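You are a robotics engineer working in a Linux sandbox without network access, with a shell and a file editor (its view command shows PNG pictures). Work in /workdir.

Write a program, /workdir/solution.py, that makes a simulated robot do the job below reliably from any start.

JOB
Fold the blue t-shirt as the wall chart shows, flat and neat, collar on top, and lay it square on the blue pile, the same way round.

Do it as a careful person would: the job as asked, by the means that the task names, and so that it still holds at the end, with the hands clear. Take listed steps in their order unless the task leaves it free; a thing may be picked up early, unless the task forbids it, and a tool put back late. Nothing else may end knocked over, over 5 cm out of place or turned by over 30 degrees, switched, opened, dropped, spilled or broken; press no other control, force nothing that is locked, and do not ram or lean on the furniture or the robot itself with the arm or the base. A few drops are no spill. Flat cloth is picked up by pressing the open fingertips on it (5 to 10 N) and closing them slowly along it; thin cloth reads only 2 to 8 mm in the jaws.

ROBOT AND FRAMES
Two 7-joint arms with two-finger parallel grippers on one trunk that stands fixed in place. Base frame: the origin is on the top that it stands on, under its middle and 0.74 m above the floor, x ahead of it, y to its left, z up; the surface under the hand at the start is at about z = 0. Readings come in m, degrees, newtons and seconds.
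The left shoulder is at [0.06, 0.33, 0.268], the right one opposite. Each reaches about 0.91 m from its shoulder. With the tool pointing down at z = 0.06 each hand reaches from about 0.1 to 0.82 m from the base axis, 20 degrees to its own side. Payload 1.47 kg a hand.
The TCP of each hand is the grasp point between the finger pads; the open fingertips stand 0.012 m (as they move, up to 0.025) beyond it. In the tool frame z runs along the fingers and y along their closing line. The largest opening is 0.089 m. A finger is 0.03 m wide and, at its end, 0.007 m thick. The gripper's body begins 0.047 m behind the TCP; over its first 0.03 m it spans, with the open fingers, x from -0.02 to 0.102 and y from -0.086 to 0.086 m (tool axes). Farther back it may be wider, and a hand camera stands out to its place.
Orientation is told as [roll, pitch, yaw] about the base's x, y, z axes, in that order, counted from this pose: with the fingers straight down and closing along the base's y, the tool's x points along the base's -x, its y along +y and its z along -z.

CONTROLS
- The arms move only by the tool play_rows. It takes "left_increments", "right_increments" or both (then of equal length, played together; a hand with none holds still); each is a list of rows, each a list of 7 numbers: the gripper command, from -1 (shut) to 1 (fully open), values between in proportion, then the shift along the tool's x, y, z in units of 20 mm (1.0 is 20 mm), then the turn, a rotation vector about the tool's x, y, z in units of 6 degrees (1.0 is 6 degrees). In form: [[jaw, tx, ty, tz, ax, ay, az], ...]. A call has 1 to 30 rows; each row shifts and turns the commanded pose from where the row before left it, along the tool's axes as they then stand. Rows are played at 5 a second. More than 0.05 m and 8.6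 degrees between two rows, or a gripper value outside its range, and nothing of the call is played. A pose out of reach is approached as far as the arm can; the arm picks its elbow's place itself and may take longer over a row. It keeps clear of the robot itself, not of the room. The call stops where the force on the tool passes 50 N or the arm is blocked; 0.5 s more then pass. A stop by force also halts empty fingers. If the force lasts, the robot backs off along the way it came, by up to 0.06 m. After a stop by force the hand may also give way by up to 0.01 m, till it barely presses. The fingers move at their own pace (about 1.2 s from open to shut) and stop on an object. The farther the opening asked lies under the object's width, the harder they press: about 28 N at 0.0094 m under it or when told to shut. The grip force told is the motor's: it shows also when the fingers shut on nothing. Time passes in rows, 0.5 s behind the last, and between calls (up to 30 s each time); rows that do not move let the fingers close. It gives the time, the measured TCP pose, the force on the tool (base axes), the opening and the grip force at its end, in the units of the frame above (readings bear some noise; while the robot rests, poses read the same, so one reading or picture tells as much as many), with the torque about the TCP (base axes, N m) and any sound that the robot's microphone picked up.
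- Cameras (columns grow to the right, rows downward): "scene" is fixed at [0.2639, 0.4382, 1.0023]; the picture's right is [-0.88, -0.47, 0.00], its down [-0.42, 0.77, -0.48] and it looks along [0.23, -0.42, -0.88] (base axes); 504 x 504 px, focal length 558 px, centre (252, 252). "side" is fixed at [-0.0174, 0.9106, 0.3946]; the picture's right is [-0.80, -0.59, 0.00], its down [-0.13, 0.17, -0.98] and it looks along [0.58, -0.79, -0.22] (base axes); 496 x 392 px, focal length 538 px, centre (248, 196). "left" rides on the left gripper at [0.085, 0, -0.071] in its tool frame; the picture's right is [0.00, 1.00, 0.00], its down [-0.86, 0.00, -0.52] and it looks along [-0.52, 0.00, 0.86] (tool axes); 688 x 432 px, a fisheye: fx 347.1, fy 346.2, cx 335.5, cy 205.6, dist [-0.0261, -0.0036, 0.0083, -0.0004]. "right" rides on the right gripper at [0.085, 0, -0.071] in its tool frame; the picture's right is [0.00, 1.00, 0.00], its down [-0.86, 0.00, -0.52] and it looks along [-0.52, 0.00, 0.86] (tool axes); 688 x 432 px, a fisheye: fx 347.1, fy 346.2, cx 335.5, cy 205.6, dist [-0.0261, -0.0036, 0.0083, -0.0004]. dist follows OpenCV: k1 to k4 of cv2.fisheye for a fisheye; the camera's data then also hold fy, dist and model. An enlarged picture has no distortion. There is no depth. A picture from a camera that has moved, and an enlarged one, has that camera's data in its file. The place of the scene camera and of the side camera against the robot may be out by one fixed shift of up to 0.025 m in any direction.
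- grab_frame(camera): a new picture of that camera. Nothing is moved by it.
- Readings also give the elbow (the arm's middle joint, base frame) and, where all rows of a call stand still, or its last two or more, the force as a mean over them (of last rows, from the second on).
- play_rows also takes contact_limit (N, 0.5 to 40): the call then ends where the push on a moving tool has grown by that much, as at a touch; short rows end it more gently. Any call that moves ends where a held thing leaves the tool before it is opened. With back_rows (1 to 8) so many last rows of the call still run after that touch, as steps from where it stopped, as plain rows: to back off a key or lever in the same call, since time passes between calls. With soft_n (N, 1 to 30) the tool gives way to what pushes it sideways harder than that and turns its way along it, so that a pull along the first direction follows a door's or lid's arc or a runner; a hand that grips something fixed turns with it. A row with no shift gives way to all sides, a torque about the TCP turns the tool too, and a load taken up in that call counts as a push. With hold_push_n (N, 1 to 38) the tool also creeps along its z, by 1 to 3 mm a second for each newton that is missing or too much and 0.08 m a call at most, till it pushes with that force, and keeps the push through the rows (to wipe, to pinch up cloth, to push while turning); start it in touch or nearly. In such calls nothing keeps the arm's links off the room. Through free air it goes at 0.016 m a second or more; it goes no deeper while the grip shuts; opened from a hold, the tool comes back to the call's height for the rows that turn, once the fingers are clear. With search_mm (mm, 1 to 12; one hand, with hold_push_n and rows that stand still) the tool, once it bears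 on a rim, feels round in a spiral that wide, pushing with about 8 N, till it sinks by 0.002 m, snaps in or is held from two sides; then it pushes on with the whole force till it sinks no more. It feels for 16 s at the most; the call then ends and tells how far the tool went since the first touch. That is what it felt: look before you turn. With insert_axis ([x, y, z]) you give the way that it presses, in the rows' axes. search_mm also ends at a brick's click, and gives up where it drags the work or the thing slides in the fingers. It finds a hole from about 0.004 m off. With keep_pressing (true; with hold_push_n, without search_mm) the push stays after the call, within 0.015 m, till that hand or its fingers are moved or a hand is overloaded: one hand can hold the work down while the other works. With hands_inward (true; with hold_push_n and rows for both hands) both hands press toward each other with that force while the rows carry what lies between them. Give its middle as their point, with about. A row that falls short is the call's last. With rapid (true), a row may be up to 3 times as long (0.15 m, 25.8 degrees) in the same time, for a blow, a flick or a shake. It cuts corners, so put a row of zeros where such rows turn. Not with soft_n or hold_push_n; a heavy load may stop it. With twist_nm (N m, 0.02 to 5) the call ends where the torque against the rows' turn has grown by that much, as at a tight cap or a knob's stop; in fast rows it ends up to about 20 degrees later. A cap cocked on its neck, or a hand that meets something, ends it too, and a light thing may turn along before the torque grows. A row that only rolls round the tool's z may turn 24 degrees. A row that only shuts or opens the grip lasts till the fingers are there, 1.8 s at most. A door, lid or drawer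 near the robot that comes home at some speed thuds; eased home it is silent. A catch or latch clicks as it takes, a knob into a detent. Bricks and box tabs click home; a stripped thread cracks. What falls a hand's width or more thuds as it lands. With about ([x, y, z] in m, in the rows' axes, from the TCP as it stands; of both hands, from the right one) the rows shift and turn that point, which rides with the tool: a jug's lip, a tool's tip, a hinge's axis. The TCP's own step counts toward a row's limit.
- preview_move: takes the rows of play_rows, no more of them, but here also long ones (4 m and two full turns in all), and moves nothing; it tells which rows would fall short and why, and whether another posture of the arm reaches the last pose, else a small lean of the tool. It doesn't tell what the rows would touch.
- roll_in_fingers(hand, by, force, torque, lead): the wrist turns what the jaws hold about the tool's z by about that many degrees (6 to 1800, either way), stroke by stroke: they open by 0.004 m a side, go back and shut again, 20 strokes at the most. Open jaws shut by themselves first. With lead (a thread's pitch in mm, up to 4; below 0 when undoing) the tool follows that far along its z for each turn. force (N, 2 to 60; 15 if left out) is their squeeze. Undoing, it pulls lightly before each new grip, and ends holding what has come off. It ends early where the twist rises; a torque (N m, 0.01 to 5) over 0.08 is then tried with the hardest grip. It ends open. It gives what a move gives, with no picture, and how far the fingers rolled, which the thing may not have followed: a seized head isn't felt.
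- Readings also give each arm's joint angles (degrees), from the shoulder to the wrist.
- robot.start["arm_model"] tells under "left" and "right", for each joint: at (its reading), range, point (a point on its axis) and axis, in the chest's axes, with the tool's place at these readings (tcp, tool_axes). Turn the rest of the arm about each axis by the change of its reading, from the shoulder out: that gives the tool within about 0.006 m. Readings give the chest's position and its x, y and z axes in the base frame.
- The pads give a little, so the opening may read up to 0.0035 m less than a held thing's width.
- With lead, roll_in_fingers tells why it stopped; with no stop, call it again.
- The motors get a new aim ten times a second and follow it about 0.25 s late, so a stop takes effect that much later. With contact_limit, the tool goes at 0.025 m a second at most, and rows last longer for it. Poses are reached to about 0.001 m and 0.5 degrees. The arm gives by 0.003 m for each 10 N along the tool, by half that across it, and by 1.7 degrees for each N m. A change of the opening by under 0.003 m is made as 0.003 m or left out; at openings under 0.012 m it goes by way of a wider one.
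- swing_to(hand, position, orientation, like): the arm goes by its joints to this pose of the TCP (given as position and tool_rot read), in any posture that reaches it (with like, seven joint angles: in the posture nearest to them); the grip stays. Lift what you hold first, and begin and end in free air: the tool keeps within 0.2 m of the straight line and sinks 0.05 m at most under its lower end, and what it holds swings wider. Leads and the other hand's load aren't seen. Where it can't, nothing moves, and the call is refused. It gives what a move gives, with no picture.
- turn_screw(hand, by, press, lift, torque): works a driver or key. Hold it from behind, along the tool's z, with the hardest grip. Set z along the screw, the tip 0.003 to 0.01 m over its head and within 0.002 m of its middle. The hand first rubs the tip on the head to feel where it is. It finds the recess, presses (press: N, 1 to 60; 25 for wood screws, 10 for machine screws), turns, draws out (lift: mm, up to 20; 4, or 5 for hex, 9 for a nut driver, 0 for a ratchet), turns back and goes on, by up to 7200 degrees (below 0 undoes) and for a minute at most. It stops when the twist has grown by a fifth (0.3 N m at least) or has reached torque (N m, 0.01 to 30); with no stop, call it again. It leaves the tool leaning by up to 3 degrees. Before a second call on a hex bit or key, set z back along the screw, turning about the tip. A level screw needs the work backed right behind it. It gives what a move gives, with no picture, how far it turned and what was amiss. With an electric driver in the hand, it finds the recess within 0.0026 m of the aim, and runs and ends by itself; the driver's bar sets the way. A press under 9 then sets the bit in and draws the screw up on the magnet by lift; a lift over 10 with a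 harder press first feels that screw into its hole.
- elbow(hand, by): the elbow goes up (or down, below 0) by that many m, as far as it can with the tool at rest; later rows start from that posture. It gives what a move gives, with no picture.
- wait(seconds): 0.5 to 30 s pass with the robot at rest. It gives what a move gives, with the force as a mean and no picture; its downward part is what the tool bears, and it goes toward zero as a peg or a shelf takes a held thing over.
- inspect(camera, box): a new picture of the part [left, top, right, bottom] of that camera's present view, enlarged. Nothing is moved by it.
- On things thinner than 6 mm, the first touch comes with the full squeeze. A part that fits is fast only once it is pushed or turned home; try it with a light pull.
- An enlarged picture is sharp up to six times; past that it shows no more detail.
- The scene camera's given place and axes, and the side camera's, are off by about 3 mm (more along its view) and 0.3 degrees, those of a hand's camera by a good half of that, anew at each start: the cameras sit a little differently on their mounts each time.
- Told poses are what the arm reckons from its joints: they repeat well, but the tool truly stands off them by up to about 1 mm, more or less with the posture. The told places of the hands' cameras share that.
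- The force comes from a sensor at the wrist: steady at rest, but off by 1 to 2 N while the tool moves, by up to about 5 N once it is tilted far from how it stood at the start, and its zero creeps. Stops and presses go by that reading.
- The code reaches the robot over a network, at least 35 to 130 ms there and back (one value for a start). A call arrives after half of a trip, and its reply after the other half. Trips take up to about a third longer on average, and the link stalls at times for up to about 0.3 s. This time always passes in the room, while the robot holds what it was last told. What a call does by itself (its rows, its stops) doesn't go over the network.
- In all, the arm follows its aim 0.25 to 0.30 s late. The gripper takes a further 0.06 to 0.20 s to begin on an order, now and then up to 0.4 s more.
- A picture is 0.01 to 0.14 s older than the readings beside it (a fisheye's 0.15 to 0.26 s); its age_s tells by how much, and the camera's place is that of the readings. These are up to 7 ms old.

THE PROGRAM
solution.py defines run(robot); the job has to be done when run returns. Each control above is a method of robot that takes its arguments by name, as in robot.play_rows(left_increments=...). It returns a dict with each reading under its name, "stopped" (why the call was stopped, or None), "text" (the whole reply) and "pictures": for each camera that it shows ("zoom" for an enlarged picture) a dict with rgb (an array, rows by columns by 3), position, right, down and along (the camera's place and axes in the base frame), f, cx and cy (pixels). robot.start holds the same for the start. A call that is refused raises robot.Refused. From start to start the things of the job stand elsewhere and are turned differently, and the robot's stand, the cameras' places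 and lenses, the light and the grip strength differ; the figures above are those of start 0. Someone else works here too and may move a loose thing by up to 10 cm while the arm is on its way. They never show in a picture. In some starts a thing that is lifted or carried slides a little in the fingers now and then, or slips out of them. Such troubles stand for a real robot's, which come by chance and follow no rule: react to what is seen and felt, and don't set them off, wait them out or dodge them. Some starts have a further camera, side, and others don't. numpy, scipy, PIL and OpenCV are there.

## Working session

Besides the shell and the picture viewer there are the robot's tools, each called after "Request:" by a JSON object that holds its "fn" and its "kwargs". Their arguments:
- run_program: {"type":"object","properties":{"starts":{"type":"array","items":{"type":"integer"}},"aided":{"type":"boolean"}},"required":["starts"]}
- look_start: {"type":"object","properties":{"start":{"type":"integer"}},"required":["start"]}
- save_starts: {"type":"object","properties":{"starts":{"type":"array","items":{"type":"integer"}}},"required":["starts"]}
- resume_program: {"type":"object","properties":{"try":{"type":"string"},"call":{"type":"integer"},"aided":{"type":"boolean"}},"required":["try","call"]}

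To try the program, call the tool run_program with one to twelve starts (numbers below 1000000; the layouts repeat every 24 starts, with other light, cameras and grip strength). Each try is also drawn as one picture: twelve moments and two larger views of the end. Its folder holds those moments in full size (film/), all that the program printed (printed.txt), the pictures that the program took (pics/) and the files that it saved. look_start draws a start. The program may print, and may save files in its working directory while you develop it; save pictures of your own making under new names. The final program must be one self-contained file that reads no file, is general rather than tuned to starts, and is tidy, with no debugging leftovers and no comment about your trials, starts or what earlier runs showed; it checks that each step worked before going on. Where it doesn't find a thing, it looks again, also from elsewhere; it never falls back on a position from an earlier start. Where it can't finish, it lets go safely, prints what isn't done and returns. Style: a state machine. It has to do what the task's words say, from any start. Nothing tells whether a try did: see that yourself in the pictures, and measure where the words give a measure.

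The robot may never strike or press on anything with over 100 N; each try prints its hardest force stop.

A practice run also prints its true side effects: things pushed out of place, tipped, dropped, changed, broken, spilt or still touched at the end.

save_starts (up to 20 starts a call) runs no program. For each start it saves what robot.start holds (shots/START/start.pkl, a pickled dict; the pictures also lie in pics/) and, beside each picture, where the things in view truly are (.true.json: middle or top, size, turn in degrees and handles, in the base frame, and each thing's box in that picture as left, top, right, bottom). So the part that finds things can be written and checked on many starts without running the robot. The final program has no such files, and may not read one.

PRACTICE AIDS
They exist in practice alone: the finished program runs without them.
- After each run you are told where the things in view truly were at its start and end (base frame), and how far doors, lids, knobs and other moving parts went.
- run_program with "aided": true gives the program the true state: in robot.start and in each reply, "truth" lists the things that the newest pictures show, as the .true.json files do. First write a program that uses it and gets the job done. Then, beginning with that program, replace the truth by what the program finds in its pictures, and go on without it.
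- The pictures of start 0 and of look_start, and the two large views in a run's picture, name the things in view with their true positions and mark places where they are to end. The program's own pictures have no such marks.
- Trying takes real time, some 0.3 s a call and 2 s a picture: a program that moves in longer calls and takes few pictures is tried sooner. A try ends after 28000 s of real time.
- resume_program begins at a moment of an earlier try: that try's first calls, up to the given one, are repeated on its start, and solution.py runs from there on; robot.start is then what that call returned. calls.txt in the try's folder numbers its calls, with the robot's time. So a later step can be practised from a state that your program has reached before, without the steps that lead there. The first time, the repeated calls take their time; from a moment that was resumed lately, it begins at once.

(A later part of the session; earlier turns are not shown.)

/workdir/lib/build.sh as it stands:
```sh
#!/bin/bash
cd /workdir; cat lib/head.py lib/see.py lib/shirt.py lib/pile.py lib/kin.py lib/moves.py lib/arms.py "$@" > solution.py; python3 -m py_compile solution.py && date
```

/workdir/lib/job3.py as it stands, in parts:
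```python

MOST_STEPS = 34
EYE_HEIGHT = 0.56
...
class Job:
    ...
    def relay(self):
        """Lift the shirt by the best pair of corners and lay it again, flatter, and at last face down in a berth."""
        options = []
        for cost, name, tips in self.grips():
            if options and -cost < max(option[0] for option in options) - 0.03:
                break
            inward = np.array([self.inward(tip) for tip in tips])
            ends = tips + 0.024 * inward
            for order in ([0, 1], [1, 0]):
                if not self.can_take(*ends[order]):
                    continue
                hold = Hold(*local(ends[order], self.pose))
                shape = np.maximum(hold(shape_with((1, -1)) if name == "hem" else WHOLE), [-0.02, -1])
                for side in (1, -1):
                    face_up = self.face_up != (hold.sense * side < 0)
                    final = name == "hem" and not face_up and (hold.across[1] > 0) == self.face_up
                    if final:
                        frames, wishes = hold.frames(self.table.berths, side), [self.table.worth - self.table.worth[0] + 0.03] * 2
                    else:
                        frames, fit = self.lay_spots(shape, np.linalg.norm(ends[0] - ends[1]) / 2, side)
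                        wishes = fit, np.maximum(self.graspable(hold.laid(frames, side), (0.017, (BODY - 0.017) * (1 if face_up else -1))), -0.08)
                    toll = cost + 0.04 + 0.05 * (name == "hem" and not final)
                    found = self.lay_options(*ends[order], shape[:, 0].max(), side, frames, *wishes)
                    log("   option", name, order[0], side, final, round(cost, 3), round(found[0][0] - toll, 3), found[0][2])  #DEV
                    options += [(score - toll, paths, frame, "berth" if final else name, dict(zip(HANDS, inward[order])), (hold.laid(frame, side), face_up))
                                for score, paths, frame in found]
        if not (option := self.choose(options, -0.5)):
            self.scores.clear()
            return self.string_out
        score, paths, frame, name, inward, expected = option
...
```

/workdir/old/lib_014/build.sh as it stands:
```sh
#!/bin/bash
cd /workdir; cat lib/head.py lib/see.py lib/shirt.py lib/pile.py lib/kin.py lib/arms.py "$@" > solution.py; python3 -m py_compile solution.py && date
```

```bash
cd /workdir; sed -n 225,262p lib/job3.py; cat lib/arms.py
```

```text
    def lay(self, paths, inward, share, frame):
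        self.arms.take(paths, inward, share)
        self.arms.carry({hand: q[:3] for hand, q in paths.items()}, ease=5)
        self.arms.carry({hand: q[[0, 3, 4]] for hand, q in paths.items()}, ease=3, step=0.04)
        self.arms.let_go(paths, -toward(frame[2]), 0.02 * (len(paths) - 1))
        self.look(placed((0.2, 0), frame))
        self.released = [q[-1, :2] for q in paths.values()]

    def spread(self):
        """Lift the shirt by the two ends of the line that it lies in, and lay it down spread."""
        self.step("spread")
        rim = self.shirt.pts[::2]
        tips = rim[list(np.unravel_index(np.argmax(length(rim[:, None] - rim)), (len(rim), len(rim))))]
        inward = np.array([self.inward(tip) for tip in tips])
        ends = tips + 0.02 * inward
        half = np.linalg.norm(tips[0] - tips[1]) / 2
        shape = np.array([(-0.02, -half), (0.31, -0.14), (0.31, 0.14), (-0.02, half)])
        options = [(*option, dict(zip(HANDS, inward[order]))) for order in ([0, 1], [1, 0]) if self.can_take(*ends[order]) for side in (1, -1)
                   for option in self.lay_options(*ends[order], 0.31, side, *self.lay_spots(shape, half, side))]
        if not (option := self.choose(options, -0.5)):
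            return self.string_out
        score, paths, frame, inward = option
        log("RELAY spread", *ends, frame, round(score, 3))  #DEV
        self.expected = None
        self.lay(paths, inward, 0.3, frame)
        return self.judge

    def grips(self):
        """The pairs of tips that the shirt could be lifted by, each with a cost: how doubtful they are as true corners."""
        sleeve_miss = {side: np.linalg.norm(self.sleeves[side] - SLEEVE * [1, side]) for side in (1, -1)}
        hem_span = np.linalg.norm(self.hems[1] - self.hems[-1])
        pairs = [(1.5 * sum(self.hem_miss.values()) - 0.07 + 0.1 * (not 0.27 < hem_span < 0.345), "hem", self.hems[1], self.hems[-1]),
                 (0.5 * sum(sleeve_miss.values()), "top", self.sleeves[1], self.sleeves[-1])]
        pairs += [(self.hem_miss[side] + 0.5 * sleeve_miss[side] + 0.02, "side", self.hems[side], self.sleeves[side]) for side in (1, -1)]
        recent = self.scores[-5:]
        vain = [name.replace("berth", "hem") for (_, before), (name, after) in zip(recent, recent[1:]) if name and after < min(before + 0.04, 0.6)]
        pairs = [(cost + 0.04 * (name == self.done[-1]) + 0.1 * vain.count(name), name, placed([a, b], self.pose)) for cost, name, a, b in pairs if np.linalg.norm(a - b) > 0.18]


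class Mishap(Exception):
    """A move did not go as it should; the shirt has to be looked at anew."""


class Unfinished(Exception):
    """The job cannot be brought to its end."""


class Arms:
    """Both arms. A pose is x, y, z of the shut fingertips, turn (heading of the camera's side), lean toward x, lean toward y."""

    def __init__(self, robot):
        self.robot = robot
        self.now = dict(robot.start)
        self.gap = {hand: OPEN for hand in HANDS}
        self.n = 0  #DEV

    def call(self, name, **arguments):
        reply = getattr(self.robot, name)(**arguments)
        self.now.update(reply)
        self.n += 1  #DEV
        if name not in ("grab_frame", "preview_move"): r = self.now; log(f"#{self.n} [{time.time()-T0:.0f}s t={r['time']:.1f}] {where(name)}", (reply.get('stopped') or '')[:90], *[f"| {h[0]} {self.pose(h)[:3]} {np.round(self.pose(h)[3:6]).astype(int)} F{r[h+'_wrist_force']} w{r[h+'_opening']*1000:.1f}" for h in HANDS])  #DEV
        return reply

    def picture(self, hand):
        return self.call("grab_frame", camera=hand)["pictures"][hand]

    def axes(self, hand):
        return Rot.from_euler("xyz", self.now[hand + "_tool_rot"], degrees=True).as_matrix() @ np.diag([-1.0, 1.0, -1.0])

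    def pose(self, hand):
        R = self.axes(hand)
        p = self.now[hand + "_position"] + TIP * R[:, 2]
        lean = unit(R[:2, 2]) * np.degrees(np.arctan2(np.hypot(*R[:2, 2]), -R[2, 2]))
        turn = heading(leaned(R[:, 0], -lean))
        rough = bearing_of(hand, p, lean) + SIDE[hand] * self.now[hand + "_joint angles"][6]
        return np.array([*p, rough + wrap(turn - rough), *lean])

    def holds(self, hand):
        return 0.0012 < self.now[hand + "_opening"] < 0.018

    def rows(self, hand, poses, gaps):
        p, R = np.array(self.now[hand + "_position"]), self.axes(hand)
        rows = []
        for q, gap in zip(poses, gaps):
            Q = tool_axes(q[3], q[4:])
            tcp = q[:3] - TIP * Q[:, 2]
            rows.append([float(np.clip(2 * gap / OPEN - 1, -1, 1)), *(R.T @ (tcp - p) / 0.02).tolist(), *(Rot.from_matrix(R.T @ Q).as_rotvec(degrees=True) / 6).tolist()])
            p, R = tcp, Q
        return rows

    def can(self, paths):
        """Whether the arms can go from rest through these poses and lift off again."""
        rows = {hand + "_increments": self.rows(hand, [at_rest(hand, q[0]), q[0] + HOVER, *q, backed(q[-1]) + HOVER / 2], [0.03] * 30) for hand, q in paths.items()}
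        try:
            text = self.call("preview_move", **rows)["text"]
        except self.robot.Refused:
            log("   preview refused", sys.exc_info()[1])  #DEV
            return True
        if "fall short" in text: log("   no:", text[:230].replace("\n", " "))  #DEV
        return "fall short" not in text

    def move(self, ways, gap=None, step=0.045, ease=1, rest=0):
        """Take each hand through its poses, the hands keeping time, and tell whether they arrived.

        ease rounds the way off over so many rows. Where cloth slips from one hand, the move goes on.
        """
        ways = {hand: np.vstack([self.pose(hand), way]) for hand, way in ways.items()}
        legs = np.stack([np.diff(way, axis=0) for way in ways.values()])
        clock = np.r_[0, np.cumsum(np.maximum(length(legs[..., :3]) / step, length(legs[..., 3:]) / 8.0).max(0) + 1e-3)]
        ticks = np.linspace(0, clock[-1], int(np.ceil(clock[-1])) + 1)
        ticks = np.r_[[0] * (ease - 1), ticks[1:], [clock[-1]] * (ease - 1 + rest)]
        paths = {hand: np.stack([np.convolve(np.interp(ticks, clock, v), np.ones(ease) / ease, "valid") for v in way.T], -1) for hand, way in ways.items()}
        if gap is not None:
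            self.gap.update({hand: gap for hand in ways})
        first = slips = 0
        while first <= len(ticks) - ease:
            part = {hand: path[first:first + 30] for hand, path in paths.items()}
            try:
                stopped = self.call("play_rows", **{hand + "_increments": self.rows(hand, q, [self.gap[hand]] * 30) for hand, q in part.items()})["stopped"]
            except self.robot.Refused:
                log("   REFUSED", sys.exc_info()[1])  #DEV
                return False
            miss = np.max([length((q - self.pose(hand)) * [1, 1, 1, 0.002, 0.002, 0.002])[:, 0] for hand, q in part.items()], 0)
            if miss[-1] > 0.006: log("   short", round(miss[-1], 4), [np.round(self.now[h + "_joint angles"]) for h in ways])  #DEV
            if stopped and "left the tool" in stopped and slips < 2:
                first, slips = first + int(np.argmin(miss)), slips + 1
            elif stopped or miss[-1] > 0.02:
                return False
            else:
                first += 30
        return True

    def must(self, ways, **how):
        if not self.move(ways, **how):
            raise Mishap("a hand did not get where it should")

    def spin(self, turns):
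        """Roll the hands about their fingers to these turns."""
        by = {hand: turn - self.pose(hand)[3] for hand, turn in turns.items()}
        count = int(np.ceil(max(map(abs, by.values())) / 23.0))
        if count > 1:
            self.call("play_rows", **{hand + "_increments": [[min(2 * self.gap[hand] / OPEN - 1, 1), 0, 0, 0, 0, 0, -angle / count / 6]] * count for hand, angle in by.items()})

    def rest(self):
        """Bring both hands to their resting poses, open, with the elbows up."""
        def away():
            return [hand for hand in HANDS if np.linalg.norm(self.pose(hand)[:3] - REST[hand]) > 0.01]

        if away() and not self.move({hand: at_rest(hand, self.pose(hand)) for hand in away()}, gap=OPEN):
            for hand in away() * 2:
                q = self.pose(hand)
                q[2] = max(q[2], 0.15)
                q[3] -= 0.2 * SIDE[hand] * self.now[hand + "_joint angles"][6]
                self.move({hand: q})
                self.move({hand: at_rest(hand, q)})
        for hand in HANDS:
            joints = self.now[hand + "_joint angles"]
            if hand in away() or max(abs(joints[2]), abs(joints[4])) > 45:
                log("POSTURE", hand, joints)  #DEV
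                self.untangle(hand)
        if away():
            raise Unfinished("an arm cannot get back to its resting pose")
        self.spin({hand: 0.0 for hand in HANDS})

    def untangle(self, hand):
        """Swing an arm into its usual posture, by way of a higher place if the straight way is shut."""
        for rise in (0.0, 0.12, 0.24):
            try:
                self.call("swing_to", hand=hand, position=(REST[hand] + [0, 0, TIP + rise]).tolist(), orientation=[0, 0, 0], like=EASY_POSTURE)
            except self.robot.Refused:
                log("   swing refused", sys.exc_info()[1])  #DEV
                continue
            if rise:
                self.move({hand: [*REST[hand], 0, 0, 0]})
            return

    def take(self, paths, inward, share, gap=0.04):
        """Pinch the cloth at the first pose of each path. With a share of 1 the inner finger stays put and the outer one sweeps."""
        sweeps = {}
        for hand, q in paths.items():
            closing = toward(q[0, 3] + 90)
            drop = abs(np.sin(np.radians(closing @ q[0, 4:])))
            sweeps[hand] = np.r_[closing * np.clip(2 * closing @ inward[hand], -1, 1) * share, -drop, 0, 0, 0] * gap / 2
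        down = {hand: q[0] - sweeps[hand] for hand, q in paths.items()}
        self.spin({hand: at_rest(hand, q[0])[3] for hand, q in paths.items()})
        self.must({hand: [q + HOVER, q + HOVER / 4] for hand, q in down.items()}, gap=gap)
        shut = np.r_[0, 0, np.linspace(0, 1, 6)]
        for _ in range(2):
            self.must(down, step=0.012)
            self.call("play_rows", hold_push_n=7.0, **{hand + "_increments": self.rows(hand, self.pose(hand) + shut[:, None] * sweeps[hand], gap * (1 - shut)) for hand in down})
            self.gap.update({hand: 0.0 for hand in down})
            down = {hand: q + [*0.009 * inward[hand], 0, 0, 0, 0] for hand, q in down.items() if not self.holds(hand)}
            if not down:
                return
            log("MISSED", *down)  #DEV
            self.must({hand: [self.pose(hand) + HOVER / 4, q + HOVER / 4] for hand, q in down.items()}, gap=gap, step=0.012)
        raise Mishap("the fingers found no cloth")

    def let_go(self, hands, way=UPRIGHT, wipe=0.0, gap=0.024):
        """Open the fingers, wipe the edge that they held flat along way, and lift them off. Tells whether all still held cloth."""
        held = all(map(self.holds, hands))
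        self.move({hand: self.pose(hand) + [*way * min(wipe, gap / 2), 0, 0, 0, 0] for hand in hands}, gap=gap)
        wiped = {hand: self.pose(hand) + [*way * max(wipe - gap / 2, 0), 0.15 * wipe, 0, 0, 0] for hand in hands}
        if not self.move({hand: [q, backed(q), backed(q) + HOVER / 2] for hand, q in wiped.items()}, step=0.03):
            for hand, q in wiped.items():
                self.move({hand: backed(q) + HOVER / 2}, step=0.03)
        if not held: log("LOST")  #DEV
        return held

    def carry(self, paths, **how):
        """Take the cloth along the paths; where that fails, bring it back to where it was taken."""
        if not self.move({hand: q[1:] for hand, q in paths.items()}, **how):
            self.move({hand: q[0] + HOVER / 3 for hand, q in paths.items()}, ease=2, step=0.03)
            raise Mishap("a hand did not get where it should")
```

```bash
cd /workdir; cat lib/head.py lib/see.py lib/shirt.py lib/pile.py
```

```text
import sys, time  #DEV

import cv2
import numpy as np
from scipy import ndimage
from scipy.spatial.transform import Rotation as Rot
np.set_printoptions(precision=3, suppress=True, linewidth=200); T0 = time.time()  #DEV
def log(*a):  #DEV
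    with open("log.txt", "a") as f: print(*a, file=f)  #DEV
def where(name):  #DEV
    f = sys._getframe(2); names = []  #DEV
    while f and f.f_code.co_name != "run" and len(names) < 4: names.append(f.f_code.co_name); f = f.f_back  #DEV
    return "/".join([n for n in names if n not in ("move", "must")][:2][::-1])  #DEV

HANDS = ("left", "right")
SIDE = {"left": 1.0, "right": -1.0}
SHOULDER = {hand: np.array([0.06, 0.33 * SIDE[hand], 0.268]) for hand in HANDS}
BASE_RADIUS, MAST_RADIUS = 0.066, 0.05
OPEN = 0.0888
TIP = 0.025
CAMERA_ON_HAND = np.array([0.085, 0.0, -0.071 - TIP])


def unit(v):
    return np.asarray(v, float) / max(np.linalg.norm(v), 1e-9)


def length(v):
    return np.linalg.norm(v, axis=-1, keepdims=True)


def heading(v):
    return float(np.degrees(np.arctan2(v[1], v[0])))


def toward(deg):
    return np.stack([np.cos(np.radians(deg)), np.sin(np.radians(deg))], -1)


def wrap(deg):
    return (deg + 180.0) % 360.0 - 180.0


def tool_axes(turn, lean):
    return (Rot.from_rotvec([lean[1], -lean[0], 0.0], degrees=True) * Rot.from_euler("z", turn, degrees=True)).as_matrix() @ np.diag([1.0, -1.0, -1.0])


def project(camera, points):
    """Pixels of points in a hand camera's fisheye picture; far outside it for those out of sight."""
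    q = (points - np.asarray(camera["position"])) @ np.array([camera["right"], camera["down"], camera["along"]], float).T
    r = np.hypot(q[..., 0], q[..., 1])
    angle = np.arctan2(r, q[..., 2])
    scale = angle * np.polyval([*camera["dist"][::-1], 1.0], angle**2) / np.maximum(r, 1e-9)
    scale = np.where(angle < 1.0, scale, 1e3)
    return np.stack([camera["cx"] + camera["f"] * q[..., 0] * scale, camera["cy"] + camera["fy"] * q[..., 1] * scale], -1)


CELL = 0.002
ORIGIN = np.array([0.0, -0.55])
CELLS = (430, 650)
GRID = np.moveaxis(np.mgrid[:CELLS[0], :CELLS[1]], 0, -1) * CELL + ORIGIN
FINGER_ROW = 246


def cell(p):
    ij = np.rint((np.asarray(p)[..., :2] - ORIGIN) / CELL).astype(int)
    return np.clip(ij[..., 0], 0, CELLS[0] - 1), np.clip(ij[..., 1], 0, CELLS[1] - 1)


def turned(pts, deg):
    c, s = np.cos(np.radians(deg)), np.sin(np.radians(deg))
    pts = np.asarray(pts, float)
    return np.stack([pts[..., 0] * c - pts[..., 1] * s, pts[..., 0] * s + pts[..., 1] * c], -1)


def placed(pts, pose):
    """Points of a frame (x, y, heading) in the base frame."""
    return turned(pts, pose[2]) + np.asarray(pose[:2])


def local(pts, pose):
    return turned(np.asarray(pts) - np.asarray(pose[:2]), -pose[2])


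def distance_to(mask):
    return cv2.distanceTransform((~mask).astype(np.uint8), cv2.DIST_L2, 5) * CELL


def signed_distance(mask):
    return distance_to(mask) - distance_to(~mask)


def grown(mask, by):
    return distance_to(mask) <= by


def shrunk(mask, by):
    return distance_to(~mask) > by


def pieces(mask):
    """The connected parts of a mask, largest first."""
    _, labels, stats, _ = cv2.connectedComponentsWithStats(mask.astype(np.uint8))
    return [labels == k + 1 for k in np.argsort(-stats[1:, 4])[:12]]


def area(mask):
    return float(mask.sum()) * CELL**2


class View:
    """Hand camera pictures laid on a level plane and sorted by colour."""

    def __init__(self, pictures, z=0.003):
        self.pictures = pictures
        self.rgb = np.zeros((*CELLS, 3), np.float32)
        best = np.zeros(CELLS)
        for c in pictures:
            uv = project(c, np.dstack([GRID, np.full(CELLS, z)])).astype(np.float32)
            room = np.minimum(np.minimum(uv[..., 1] - 2, FINGER_ROW - uv[..., 1]), np.minimum(uv[..., 0], c["rgb"].shape[1] - uv[..., 0]) - 2)
            top = cv2.remap(np.ascontiguousarray(c["rgb"]), uv[..., 0], uv[..., 1], cv2.INTER_LINEAR)
            self.rgb[room > best] = top[room > best]
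            best = np.maximum(best, room)
        self.seen = best > 0
        r, g, b = np.moveaxis(cv2.GaussianBlur(self.rgb, (0, 0), 0.6), -1, 0)
        navy = cv2.morphologyEx(((b > 1.35 * g + 2) & (b > 1.6 * r + 2)).astype(np.uint8), cv2.MORPH_CLOSE, np.ones((3, 3))) > 0
        core = shrunk(navy, 0.006)
        around = distance_to(core)
        warm, green, light = np.log((r + 4) / (b + 4)), np.log((g + 4) / np.sqrt((r + 4) * (b + 4))), np.log(g + 4)
        ring = self.seen & (around > 0.025) & (around < 0.08) & (GRID[..., 0] > 0.12)
        warm, green, light = (v - np.median(v[ring if ring.any() else self.seen]) for v in (warm, green, light))
        gold = (warm > 0.33) & (green > 0.06) & (light > -0.9) & (around < 0.045)
        self.cloth = ndimage.binary_opening(ndimage.binary_fill_holes(ndimage.binary_closing(navy | gold, iterations=2)))
        self.gold = gold & self.cloth
        self.red = (r > 1.7 * g + 15) & self.cloth
        self.ink = self.cloth & ~navy & shrunk(self.cloth, 0.005) | self.gold
        warm, green = (cv2.GaussianBlur(v, (0, 0), 1.3) for v in (warm, green))
        glare = np.clip((self.rgb[..., 0] - 190) / 400, 0, None)
        self.bare = self.seen & (warm > -0.11 - glare) & (warm < 0.28) & (np.abs(green) < 0.07) & (light > -1.1)


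class Room:
    """Distances to the tall things round the work and to all things, and the lean that keeps a hand off the tall ones."""

    def __init__(self, bare, blue):
        floor = bare | grown(blue, 0.014)
        floor = cv2.morphologyEx(floor.astype(np.uint8), cv2.MORPH_CLOSE, np.ones((2, 2))) > 0
        floor = pieces(shrunk(floor, 0.004))[0]
        taken = ~grown(floor, 0.004)
        taken = grown(shrunk(taken, 0.003), 0.003)
        from_base = np.min([length(GRID - SHOULDER[hand][:2])[..., 0] for hand in HANDS], 0)
        tall = np.any([piece for piece in pieces(taken) if area(piece) > 0.03], 0) & (GRID[..., 0] > 0.08) & (from_base > 0.11)
        self.from_tall = signed_distance(tall)
        self.from_any = signed_distance(taken | tall | (from_base < BASE_RADIUS) | (length(GRID)[..., 0] < MAST_RADIUS) | (GRID[..., 0] < 0.03))
        slope = np.stack(np.gradient(ndimage.gaussian_filter(self.from_tall, 5), CELL), -1)
        self.shy = -slope * np.clip((0.1 - self.from_tall) * 400, 0, 28)[..., None]


FLIP = np.array([1, -1])
LENGTH, BODY = 0.436, 0.157
FOLDED = np.array([0.226, 0.185])
HEM, ARMPIT, CUFF, SLEEVE, SEAM = np.array([(0, BODY), (0.255, 0.16), (0.243, 0.196), (0.321, 0.246), (0.393, 0.139)])
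HALF = np.array([(0, 0), HEM, ARMPIT, CUFF, SLEEVE, (0.36, 0.195), SEAM, (0.422, 0.066), (LENGTH, 0.052), (0.425, 0.03), (0.421, 0)])
WHOLE = np.vstack([HALF[::-1] * FLIP, HALF[1:]])
WORD = np.array([0.282, 0.0])


def resample(pts, step, closed=False):
    pts = np.vstack([pts, pts[:1]]) if closed else np.asarray(pts)
    s = np.r_[0, np.cumsum(np.linalg.norm(np.diff(pts, axis=0), axis=1))]
    t = np.linspace(0, s[-1], int(s[-1] / step) + 1, endpoint=not closed)
    return np.stack([np.interp(t, s, pts[:, k]) for k in (0, 1)], -1)


def normals(pts, span):
    """Outward normals of a closed rim that runs anticlockwise."""
    d = np.roll(pts, -span, 0) - np.roll(pts, span, 0)
    return turned(d / (length(d) + 1e-12), -90)


def filled(polygon):
    mask = np.zeros(CELLS, np.uint8)
    cv2.fillPoly(mask, [np.rint((np.asarray(polygon) - ORIGIN) / CELL).astype(np.int32)[:, ::-1]], 1)
    return mask > 0


def rectangle(size):
    return np.array([(-1, -1), (1, -1), (1, 1), (-1, 1)]) * np.asarray(size) / 2


class Pattern:
    """The rim of a flat shape, in its own frame."""

    def __init__(self, polygon):
        self.polygon = np.asarray(polygon, float)[::-1] if cv2.contourArea(np.float32(polygon), True) < 0 else np.asarray(polygon, float)
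        self.pts = resample(self.polygon, 0.008, closed=True)
        self.normal = normals(self.pts, 1)
        self.outside = distance_to(filled(self.polygon + [0.2, 0.1]))

    def beyond(self, pts):
        return self.outside[cell(pts + [0.2, 0.1])]


class Outline:
    """The rim of a patch of cloth, and fits of patterns to it."""

    def __init__(self, mask):
        self.mask = mask
        rim = max(cv2.findContours(mask.astype(np.uint8), cv2.RETR_EXTERNAL, cv2.CHAIN_APPROX_NONE)[0], key=len)[:, 0, ::-1]
        rim = ndimage.gaussian_filter1d(rim * CELL + ORIGIN, 1.0, axis=0, mode="wrap")
        if cv2.contourArea(np.float32(rim), True) < 0:
            rim = rim[::-1]
        self.pts = resample(rim, CELL, closed=True)
        self.normal = normals(self.pts, 4)
        self.pts += self.normal * CELL / 2
        index = np.full(CELLS, -1)
        index[cell(self.pts)] = np.arange(len(self.pts))
        self.nearest = index[tuple(ndimage.distance_transform_edt(index < 0, return_distances=False, return_indices=True))]
        self.area = area(mask)
        self.middle = GRID[mask].mean(0)
        self.inside = GRID[::8, ::8][mask[::8, ::8]]

    def gaps(self, pts, nrm):
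        k = self.nearest[cell(pts)]
        return k, np.linalg.norm(self.pts[k] - pts, axis=-1), np.sum(self.normal[k] * nrm, -1)

    def match(self, pattern, poses, slack=0.009):
        """How well each point of a pattern's rim lies on this rim, from 0 to 1."""
        poses = np.asarray(poses)[..., None, :]
        _, d, agree = self.gaps(turned(pattern.pts, poses[..., 2]) + poses[..., :2], turned(pattern.normal, poses[..., 2]))
        return np.clip((agree - 0.6) / 0.3, 0, 1) / (1 + (d / slack) ** 3)

    def score(self, pattern, poses, slack=0.009):
        poses = np.asarray(poses)
        spill = pattern.beyond(turned(self.inside - poses[..., None, :2], -poses[..., 2:]))
        return self.match(pattern, poses, slack).mean(-1) - np.minimum(spill / 0.03, 1).mean(-1)

    def settle(self, pattern, pose, part=slice(None)):
        """Slide a pattern, or a part of it, from pose onto the rim."""
        pose = np.array(pose, float)
        for reach in (0.025, 0.02, 0.015, 0.012, 0.01, 0.01):
            p, n = placed(pattern.pts[part], pose), turned(pattern.normal[part], pose[2])
            k, d, agree = self.gaps(p, n)
            w = (agree > 0.75) / (1 + (d / reach) ** 2) ** 2
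            mid = p.mean(0)
            J = np.column_stack([n, np.sum(turned(p - mid, 90) * n, 1)])
            x = np.linalg.solve(J.T @ (J * w[:, None]) + np.diag([0.1, 0.1, 0.001]), J.T @ (w * np.sum((self.pts[k] - p) * n, 1)))
            pose = np.array([*(mid + turned(pose[:2] - mid, np.degrees(x[2])) + x[:2]), wrap(pose[2] + np.degrees(x[2]))])
        return pose

    def find(self, pattern):
        """Fits of a pattern anywhere on the rim, as score and pose, the best first."""
        p, n = self.pts[::5], self.normal[::5]
        a, m = pattern.pts[::9], pattern.normal[::9]
        turn = np.degrees(np.arctan2(n[:, 1], n[:, 0])[:, None] - np.arctan2(m[:, 1], m[:, 0])).ravel()
        poses = np.c_[np.repeat(p, len(a), 0) - turned(np.tile(a, (len(p), 1)), turn), turn]
        poses = poses[pattern.beyond(turned(self.middle - poses[:, :2], -poses[:, 2])) == 0]
        poses = poses[np.argsort(-self.score(pattern, poses, 0.016))]
        fits = []
        while len(poses) and len(fits) < 10:
            pose = self.settle(pattern, poses[0])
            fits.append((float(self.score(pattern, pose)), pose))
            poses = poses[(np.abs(wrap(poses[:, 2] - poses[0, 2])) > 12) | (length(poses[:, :2] - poses[0, :2])[:, 0] > 0.05)]
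        return sorted(fits, key=lambda fit: -fit[0])


SHIRT = Pattern(WHOLE[1:])


PRINT_ON_PILE = np.array([-0.037, 0.004])
WORD_SLANT = 1.5
PILE_TOP = 0.042


def prints(view):
    """Poses of the whole chest prints in view: the middle of the gold word, heading for the red star."""
    found = []
    for piece in pieces(grown(view.gold, 0.008)):
        word = GRID[piece & view.gold]
        if not 0.0017 < len(word) * CELL**2 < 0.0042:
            continue
        middle = word.mean(0)
        star = GRID[view.red]
        star = star[np.abs(length(star - middle)[:, 0] - 0.042) < 0.016]
        if len(star) > 30:
            short = np.linalg.eigh(np.cov(word.T))[1][:, 0]
            found.append(np.array([*middle, heading(short * np.sign(short @ (star.mean(0) - middle))) - WORD_SLANT]))
    return found


def find_pile(view, last=None):
    best = None
    for pose in prints(view):
        pose[:2] = placed(-PRINT_ON_PILE, pose)
        inside, around = (filled(placed(rectangle(FOLDED + more), pose)) for more in (-0.03, 0.09))
        score = view.cloth[inside].mean() - view.cloth[around & ~grown(inside, 0.035)].mean()
        if last is not None:
            score += 1 - np.linalg.norm(pose[:2] - last[:2]) / 0.12
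        if score > 0.6 and (best is None or score > best[0]):
            best = score, pose
    return last if best is None else best[1]


def shadow_of(pose, eye):
    """The cells of a view from eye that the pile hides."""
    foot = placed(rectangle(FOLDED + 0.026), pose)
    top = eye[:2] + (foot - eye[:2]) * eye[2] / (eye[2] - PILE_TOP)
    return filled(cv2.convexHull(np.vstack([foot, top]).astype(np.float32))[:, 0])
```

```bash
cd /workdir; cat lib/kin.py lib/mock.py t6.py lib/dev.py
```

```text
def leaned(v, lean):
    """Vectors of an upright hand, once its fingers lean by lean (degrees toward x and y)."""
    w = np.radians(np.stack([lean[..., 1], -lean[..., 0], np.zeros_like(lean[..., 0])], -1))
    a = np.linalg.norm(w, axis=-1, keepdims=True)
    wv = np.cross(w, v)
    return v + wv * np.sinc(a / np.pi) + np.cross(w, wv) * np.sinc(a / (2 * np.pi)) ** 2 / 2


def wrist_of(hand, p, fingers):
    back = p - 0.275 * fingers
    out = back - SHOULDER[hand]
    across = out - fingers * np.sum(out * fingers, -1, keepdims=True)
    return back - 0.076 * across / (length(across) + 1e-9)


def bearing_of(hand, p, lean):
    """The heading of the arm, from its shoulder to the back of the hand."""
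    out = p - 0.275 * leaned(DOWN, lean) - SHOULDER[hand]
    return np.degrees(np.arctan2(out[..., 1], out[..., 0]))


def stretch(hand, p, lean):
    """How far the wrist is from the shoulder."""
    return length(wrist_of(hand, p, leaned(DOWN, lean)) - SHOULDER[hand])[..., 0]


def lean_to_reach(hand, p, lean, way):
    """Add to lean, along the level directions way, as little as brings p within easy reach."""
    lean = np.array(np.broadcast_to(lean, p.shape[:-1] + (2,)), float)
    way = np.broadcast_to(way, lean.shape)
    out = np.sum(way * (p - SHOULDER[hand])[..., :2], -1, keepdims=True)
    d = stretch(hand, p, lean)
    far, near = d > EASY_REACH[1], d < EASY_REACH[0]
    way = way * np.sign(out) * np.where(far, 2.0, -2.0)[..., None]
    for _ in range(25):
        todo = far | near
        if not todo.any():
            break
        lean[todo] += way[todo]
        d[todo] = stretch(hand, p[todo], lean[todo])
        far, near = far & (d > EASY_REACH[1]), near & (d < EASY_REACH[0])
    return lean


DOWN = np.array([0.0, 0.0, -1.0])
UPRIGHT = np.zeros(2)
HOVER = np.array([0, 0, 0.09, 0, 0, 0])
REST = {"left": np.array([0.27, 0.24, 0.38]), "right": np.array([0.30, -0.24, 0.38])}
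EASY_POSTURE = [15, -35, 0, 125, 0, 90, 15]
EASY_REACH = (0.18, 0.63)
TWIST = 155.0
AMPLE = 0.04
CAPS = (AMPLE, 0.025, 0.017, 0.015, 0.013, 0.011)
HAND_BALLS = np.array([(0, 0, -0.015, 0.02), (0, 0.035, -0.095, 0.033), (0, -0.035, -0.095, 0.033), (0.075, 0, -0.1, 0.033), (0, 0, -0.165, 0.045), (0, 0, -0.275, 0.045)])
RADII = np.r_[HAND_BALLS[:, 3], 0.05]
SLIM_RADII = np.array([0.01, 0.024, 0.024, 0.012, 0.032, 0.045, 0.047, 0.025, 0.025, 0.025, 0.025, 0.05, 0.05, 0.05], np.float32)


def balls(hand, q):
    """Middles of the balls that cover a hand at the poses q, then its arm. RADII hold toward the room, SLIM_RADII toward the robot."""
    p, lean = q[..., :3], q[..., 4:6]
    t = np.radians(q[..., 3])
    x, z = leaned(np.stack([np.cos(t), np.sin(t), 0 * t], -1), lean), leaned(DOWN, lean)
    wrist = wrist_of(hand, p, z)
    d = np.maximum(length(wrist - SHOULDER[hand]), 0.06)
    line = (wrist - SHOULDER[hand]) / d
    up = line * line[..., 2:] * -1 - DOWN
    along = (0.298**2 - 0.351**2 + d**2) / (2 * d)
    elbow = SHOULDER[hand] + line * along + up / (length(up) + 1e-9) * np.sqrt(np.maximum(0.298**2 - along**2, 0))
    y = np.cross(z, x)
    return np.stack([p + a * x + b * y + c * z for a, b, c, _ in HAND_BALLS]
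                    + [wrist + (elbow - wrist) * k / 5 for k in range(6)]
                    + [elbow + (SHOULDER[hand] - elbow) * k / 3 for k in (1, 2)], -2)


def at_rest(hand, q):
    """The hand's resting pose, with its wrist twisted as it is at the poses q."""
    turn = q[..., 3] - bearing_of(hand, q[..., :3], q[..., 4:]) + heading(REST[hand] - SHOULDER[hand])
    return np.r_[REST[hand], 0, 0, 0] + turn[..., None] * np.eye(6)[3]


def backed(q):
    """The pose q, drawn back along its fingers."""
    return q - np.r_[0.04 * leaned(DOWN, q[4:]), 0, 0, 0]


def swept(hand, q):
    """The balls of an arm all along its way from rest, through the poses q and back."""
    first, last = q[..., :1, :], q[..., -1:, :]
    way = np.concatenate([at_rest(hand, first), first + HOVER, q, last + HOVER, at_rest(hand, last)], -2)
    legs = np.diff(way, axis=-2)
    return balls(hand, np.concatenate([way[..., :-1, :] + share * legs for share in (0, 1 / 3, 2 / 3)], -2)).astype(np.float32)


def apart(a, b):
    squares = np.sum(a * a, -1)[..., :, None] + np.sum(b * b, -1)[..., None, :] - 2 * a @ np.swapaxes(b, -1, -2)
    return (np.sqrt(np.abs(squares)) - SLIM_RADII[:, None] - SLIM_RADII).min((-3, -2, -1))


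def from_robot(p):
    """How far points are from the arms' bases, the foot of the mast between them, and the mast, which leans back."""
    x, y, z = np.moveaxis(p, -1, 0)
    base = np.hypot(np.maximum(np.hypot(x - SHOULDER["left"][0], np.abs(y) - SHOULDER["left"][1]) - 0.082, 0), np.maximum(z - 0.32, 0))
    foot = np.hypot(np.maximum(np.hypot(x, y) - 0.062, 0), np.maximum(z - 0.125, 0))
    return np.minimum(np.minimum(base, foot), np.hypot(x + 0.22 * np.maximum(z - 0.1, 0), y) - 0.03)


def hand_path(room, hand, p, turn, lean):
    """Poses of a hand through the places p (..., stage, 3), the room that they leave to spare, and the balls swept.

    The first stage is a pinch: there the hand leans only so that both fingertips stay at one height.
    """
    pinch = np.arange(p.shape[-2]) == 0
    out = (p - SHOULDER[hand])[..., :2]
    shy, ridge = room.shy[cell(p)] - out / length(out) * np.clip((0.21 - length(out)) * 400, 0, 42), toward(turn)
    shy -= p[..., :2] / length(p[..., :2]) * np.clip((0.15 - length(p * [1, 1, 0.5])) * 400, 0, 28)
    lean = lean + np.where(pinch[:, None], ridge * np.sum(shy * ridge, -1, keepdims=True), shy)
    lean = lean_to_reach(hand, p, lean, np.where(pinch[:, None], ridge, out / length(out)))
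    d, tilt = stretch(hand, p, lean), length(lean)[..., 0]
    p = p - DOWN * 0.014 * np.abs(np.sin(np.radians(np.sum(lean * ridge, -1, keepdims=True))))
    bearing = bearing_of(hand, p, lean)
    twist = turn - bearing
    twist = twist - twist[..., :1] + wrap(twist[..., :1])
    q = np.concatenate([p, (np.clip(twist, -TWIST, TWIST) + bearing)[..., None], lean], -1)
    cover = swept(hand, q)
    spare = np.min([3 * (0.645 - d), 3 * (d - 0.15), (np.where(pinch, 45, 70) - tilt) * 0.0015,
                    np.where(pinch, 0.01 * (TWIST - np.abs(twist)), 0.0005 * (TWIST + 60 - np.abs(twist)))], 0).min(-1)
    ends = cover[..., :7, :]
    clear = np.minimum(room.from_tall[cell(ends)] - RADII, from_robot(ends) - SLIM_RADII[:7]).min((-2, -1))
    clear = np.minimum(clear, length(ends[..., 5, :2] - SHOULDER[hand][:2]).min((-2, -1)) - 0.09)
    return q, np.minimum(np.minimum(spare, clear), AMPLE) - np.abs(twist).max(-1) * 1e-5, cover


def lone_paths(room, hand, p, turn, lean=UPRIGHT, sides=(0, 180)):
    """Ways for one hand while the other rests, each as its poses and the room to spare."""
    other = HANDS[hand == "left"]
    idle = balls(other, np.r_[REST[other], 0, 0, 0]).astype(np.float32)
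    ways = []
    for side in sides:
        q, spare, cover = hand_path(room, hand, p, turn + side, lean)
        ways.append(({hand: q}, np.minimum(np.minimum(spare, apart(cover, idle) - 0.01), CAPS[2 * (side % 180 > 0)]) + 0.01 * spare))
    return ways


def pair_paths(room, left, right, line, lean=UPRIGHT, sides=(0, 180)):
    """Ways for both hands, with line the heading from the right one to the left one, each as their poses and the room to spare."""
    ways = []
    for splay in (0, 14) if length(left - right).min() < 0.2 else (0,):
        lefts = [(side, *hand_path(room, "left", left, line + side, lean - splay * toward(line))) for side in sides]
        rights = [(side, *hand_path(room, "right", right, line + side, lean + splay * toward(line))) for side in sides]
        for l_side, l, l_spare, l_cover in lefts:
            for r_side, r, r_spare, r_cover in rights:
                spare = np.minimum(np.minimum(l_spare, r_spare), apart(l_cover, r_cover))
                cap = CAPS[2 * (l_side % 180 > 0) + 2 * (r_side % 180 > 0) + (splay > 0)]
                ways.append(({"left": l, "right": r}, np.minimum(spare, cap) + 0.01 * (l_spare + r_spare)))
    return ways


def most(ways):
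    return np.max([spare for _, spare in ways], 0)
"""kinematic mock: perfect arms, synthetic pictures; scripted shirt shapes"""
import numpy as np, cv2, json, sys, importlib.util
from scipy.spatial.transform import Rotation as Rot
from lib import dev as D
class Mock:
    class Refused(Exception): pass
    def __init__(s, n, shapes):
        s.start=D.start(n); s.start['truth']=D.truth(n); s.shapes=shapes; s.k=-1; s.t=0; s.n=n
        s.p={h:np.array(s.start[h+'_position'],float) for h in D.HANDS}
        s.R={h:Rot.from_euler('xyz',s.start[h+'_tool_rot'],degrees=True).as_matrix()@np.diag([-1.,1,-1]) for h in D.HANDS}
        s.j7={h:s.start[h+'_joint angles'][6] for h in D.HANDS}; s.w={h:.0888 for h in D.HANDS}
        v=D.View(D.survey(n)[:2]); s.bg=v.rgb.copy(); s.bare=np.median(v.rgb[v.bare],0)
        s.bg[(D.GRID[...,1]<-0.4)&(D.GRID[...,0]<0.5)]=s.bare
        s.sv=D.survey(n)
        T=[t for t in D.truth(n) if t['name']=='blue t-shirt'][0]; s.heap=D.length(D.GRID-T['centre'][:2])[...,0]<0.135
        s.dropped=[]
    def tw(s,h):
        R=s.R[h]; lean=D.unit(R[:2,2])*np.degrees(np.arctan2(np.hypot(*R[:2,2]),-R[2,2])); return D.heading(D.leaned(R[:,0],-lean))-D.heading(s.p[h]-0.25*R[:,2]-D.SHOULDER[h])
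    def rep(s):
        r={'time':s.t,'stopped':None,'text':''}
        for h in D.HANDS:
            r[h+'_position']=s.p[h].tolist(); r[h+'_tool_rot']=Rot.from_matrix(s.R[h]@np.diag([-1.,1,-1])).as_euler('xyz',degrees=True).tolist()
            r[h+'_opening']=max(s.w[h],.003); r[h+'_joint angles']=[0,0,0,0,0,0,s.j7[h]]; r[h+'_wrist_force']=[0,0,0]
        return r
    def play_rows(s,**kw):
        n=set(); opened=[]
        for h in D.HANDS:
            rows=kw.get(h+'_increments')
            if rows is None: continue
            json.dumps(rows); n.add(len(rows)); assert 1<=len(rows)<=30
            for r in rows:
                r=np.array(r); assert -1<=r[0]<=1 and np.linalg.norm(r[1:4])*.02<=.05,r
                assert np.linalg.norm(r[4:])*6<=(24 if not r[1:6].any() else 8.6),r
                a=s.tw(h); s.p[h]=s.p[h]+s.R[h]@r[1:4]*.02; s.R[h]=s.R[h]@Rot.from_rotvec(r[4:]*6,degrees=True).as_matrix()
                s.j7[h]+=D.SIDE[h]*D.wrap(s.tw(h)-a)
                pass
                w=(r[0]+1)/2*.0888
                if s.w[h]<.001<w: opened.append(h)
                s.w[h]=w
        assert len(n)==1; s.t+=n.pop()*.2+.6
        if opened: s.k+=1; s.dropped=[s.p[h][:2].copy() for h in opened]
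        return s.rep()
    def swing_to(s,**kw): return s.rep()
    def preview_move(s,**kw):
        json.dumps(kw); assert len({len(v) for v in kw.values()})==1
        return {'stopped':None,'text':'every row is in reach','pictures':{}}
    def grab_frame(s,camera):
        if camera=='side': raise s.Refused()
        h=camera; c=dict(s.sv[0]); R=s.R[h]; c.update(position=s.p[h]+R@[.085,0,-.071],right=R@[0,1,0],down=R@[-.856,0,-.517],along=R@[-.517,0,.856])
        top=s.bg.copy()
        if s.k>=0:
            top[s.heap]=s.bare; top[D.filled(s.shapes(s))]=(25,35,90)
        u,v=np.meshgrid(np.arange(688.),np.arange(432.)); x=(u-c['cx'])/c['f']; y=(v-c['cy'])/c['fy']; rd=np.hypot(x,y); th=rd.copy()
        for _ in range(4): th=rd/np.polyval([*c['dist'][::-1],1],th**2)
        d=np.stack([x*np.sin(th)/(rd+1e-9),y*np.sin(th)/(rd+1e-9),np.cos(th)],-1)@np.array([c['right'],c['down'],c['along']])
        P=c['position']+d*(-c['position'][2]/np.minimum(d[...,2:],-1e-3)); ij=((P[...,:2]-D.ORIGIN)/D.CELL).astype(np.float32)
        c['rgb']=cv2.remap(top.astype(np.uint8),ij[...,1],ij[...,0],cv2.INTER_LINEAR)
        return dict(s.rep(),pictures={h:c})
def program():
    spec=importlib.util.spec_from_file_location('sol','/workdir/solution.py'); m=importlib.util.module_from_spec(spec); spec.loader.exec_module(m); return m
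import sys,os,time
from lib.mock import *
from lib.dev import *
def test(n):
    P=program(); S={}
    look=P.Job.look
    def mylook(self,over,*a):
        f1=sys._getframe(1); f2=f1.f_back; last=self.done[-1]; name=f1.f_code.co_name; S['ink']=None
        if name=='lay':
            fr=f1.f_locals['frame']
            if last=='string': poly=placed([(-0.02,-0.02),(0.25,-0.07),(0.44,-0.03),(0.46,0.0),(0.25,0.07),(-0.02,0.02)],fr)
            elif last=='spread':
                h=Hold(np.array([0.02,0.14]),np.array([0.32,-0.225])); q=h(resample(WHOLE,0.01))
                if h(np.array([[LENGTH,0]]))[0,0]<0: q[:,0]*=-1
                q[:,0]=np.maximum(q[:,0],-0.01); poly=placed(q*[1,1 if n%2 else -1],fr)
            else:
                pose,up=f2.f_locals['expected']; pose=pose+[.005,-.004,1.5]
                poly=placed(shape_with((1,-1)) if last in('hem','berth') else np.minimum(WHOLE,[0.33,1]) if last=='top' else WHOLE,pose)
                if up: S['ink']=pose
        elif name=='check_folds': poly=placed(shape_with(self.sides),f1.f_locals['pose'])
        elif name=='draw': poly=placed(shape_with(self.sides),f1.f_locals['target'])
        elif name=='check_packet': poly=placed(rectangle(FOLDED)+[FOLDED[0]/2,0],f1.f_locals['pose'])
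        else: poly=S.get('poly')
        S['poly']=poly
        look(self,over,*a)
        if S['ink'] is not None: self.view.gold=filled(placed(rectangle([.05,.09])+WORD,S['ink']))
    P.Job.look=mylook
    if os.path.exists('log.txt'): os.remove('log.txt')
    t=time.time(); M=Mock(n,lambda M:S['poly'])
    try: P.run(M)
    except Exception: pass
    print('=====',n,round(time.time()-t),'s',round(M.t),'sim')
    L=[l for l in open('log.txt') if not l.startswith(('#','LOOK','END'))]
    if len(sys.argv)==2: print(''.join(re.sub(' +',' ',l)[:200].rstrip()+'\n' for l in L[:70]))
    else:
        out=[]
        for l in L:
            w=l.split(); g=re.findall(r'\[[^\]]*\]',l)
            if not w: continue
            if w[0]=='STRING': out.append('str')
            elif w[0]=='RELAY': out.append(w[1]+(g[2] if w[1]=='berth' else ''))
            elif w[0]=='FOLD': out.append(' '.join(w[1:4 if w[1]=='side' else 2]))
            elif w[0] in('DRAW','SHIFT'): out.append(l.strip())
            elif w[0] in('TURN','UNFINISHED','ONPILE'): out.append(w[0])
            elif w[0] in('Traceback',): out.append(''.join(L[-5:]))
        print(re.sub(' +',' ',' | '.join(out[:22])).replace('0.','.'))
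os.chdir('v')
for n in sys.argv[1:]: test(int(n))
import json,pickle,sys,glob,os
for _f in ('head','see','shirt','pile','kin','moves','arms'): exec(open(f'/workdir/lib/{_f}.py').read())
from lib.mont import mont
def load(f):
    f=f.replace('.png','').replace('.json','')
    c=json.load(open(f+'.json')); c['rgb']=cv2.imread(f+'.png')[...,::-1].copy(); return c
def start(s): return pickle.load(open(f'/workdir/shots/{s}/start.pkl','rb'))
def truth(s): return json.load(open(f'/workdir/shots/{s}/pics/000_scene.true.json'))['things']
def show(im,box=(0.0,0.85,-0.5,0.7),k=1.0,marks=(),text=None):
    """grid image -> display (up=+x,left=+y), bgr"""
    i0,j0=cell(np.array([box[0],box[2]])); i1,j1=cell(np.array([box[1],box[3]]))
    o=cv2.resize(np.ascontiguousarray(np.clip(im,0,255).astype(np.uint8)[i0:i1,j0:j1][::-1,::-1,::-1]),None,fx=k,fy=k,interpolation=cv2.INTER_CUBIC if k>=1 else cv2.INTER_AREA)
    for pts,col in marks:
        for p in np.atleast_2d(pts):
            cv2.circle(o,(int(((j1-1)-(p[1]-ORIGIN[1])/CELL+.5)*k),int(((i1-1)-(p[0]-ORIGIN[0])/CELL+.5)*k)),(0 if k<1.2 else 1) if np.ndim(pts)>1 else 3,col,-1)
    for n,t in enumerate((text or '').split('\n')): cv2.putText(o,t,(3,14+15*n),0,0.45,(0,0,255),1)
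    return o
SURVEYS=[0,1,2,4,6,8,11,16,19,20,21,22]
def survey(s):
    if s not in SURVEYS: return [load(f) for f in looks(f'008_start{s}')[0]]
    return [load(f'/workdir/runs/007_start{s}/pics/{n}') for n in ('005_left','008_left','006_right','009_right')]
import re,ast
def looks(run):
    fs=sorted(glob.glob(f'/workdir/runs/{run}/pics/*_left.json')+glob.glob(f'/workdir/runs/{run}/pics/*_right.json'))
    hi=[f for f in fs if not os.path.basename(f).startswith('000') and json.load(open(f))['position'][2]>0.4]
    return [(hi[i],hi[i+1]) for i in range(0,len(hi)-1,2)]
def looklines(run):
    out=[]
    for l in open(f'/workdir/runs/{run}/log.txt'):
        if l.startswith('LOOK'):
            m=re.search(r'(\[\[.*\]\]) (\[.*\]) (\S+) (\S+)',l)
            out.append((np.array(ast.literal_eval(m[1])),np.array(ast.literal_eval(m[2])),float(m[3])) if m else None)
    return out
def bright(rgb,g=0.6): return 255*(np.clip(rgb,0,255)/255)**g
```

```bash
cd /workdir; python3 - <<'E'
import re
s=open('lib/job3.py').read()
s=s.replace('toll = cost + 0.04 + 0.05 * (name == "hem" and not final)','toll = cost + 0.04 + (name == "hem" and not final) * (0.05 + 0.1 * self.done[-4:].count("hem"))')
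s=s.replace('''            if options and -cost < max(option[0] for option in options) - 0.03:''','''            if options and -cost < max(option[0] for option in options) + 0.0:''') if False else s
open('lib/job3.py','w').write(s)
E
lib/build.sh lib/job3.py; (python3 t6.py 1 16 > v/o1.txt 2>&1; cat v/o1.txt)
```

```text
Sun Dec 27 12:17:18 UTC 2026
===== 1 22 s 293 sim
str | spread | side | hem | top | berth[ .388 .235 23.007] | side 1 .02 | side -1 .021 | hem | TURN | ONPILE
===== 16 16 s 238 sim
str | spread | top | berth[ .423 .22 209.819] | side 1 .04 | side -1 .007 | hem | TURN | ONPILE
```

```bash
cd /workdir; sed -i 's/^MOST_STEPS = 34/MOST_STEPS = 20/' lib/job3.py; lib/build.sh lib/job3.py; mkdir -p old/lib_016; cp lib/*.py old/lib_016/
```

```text
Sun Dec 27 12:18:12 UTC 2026
```

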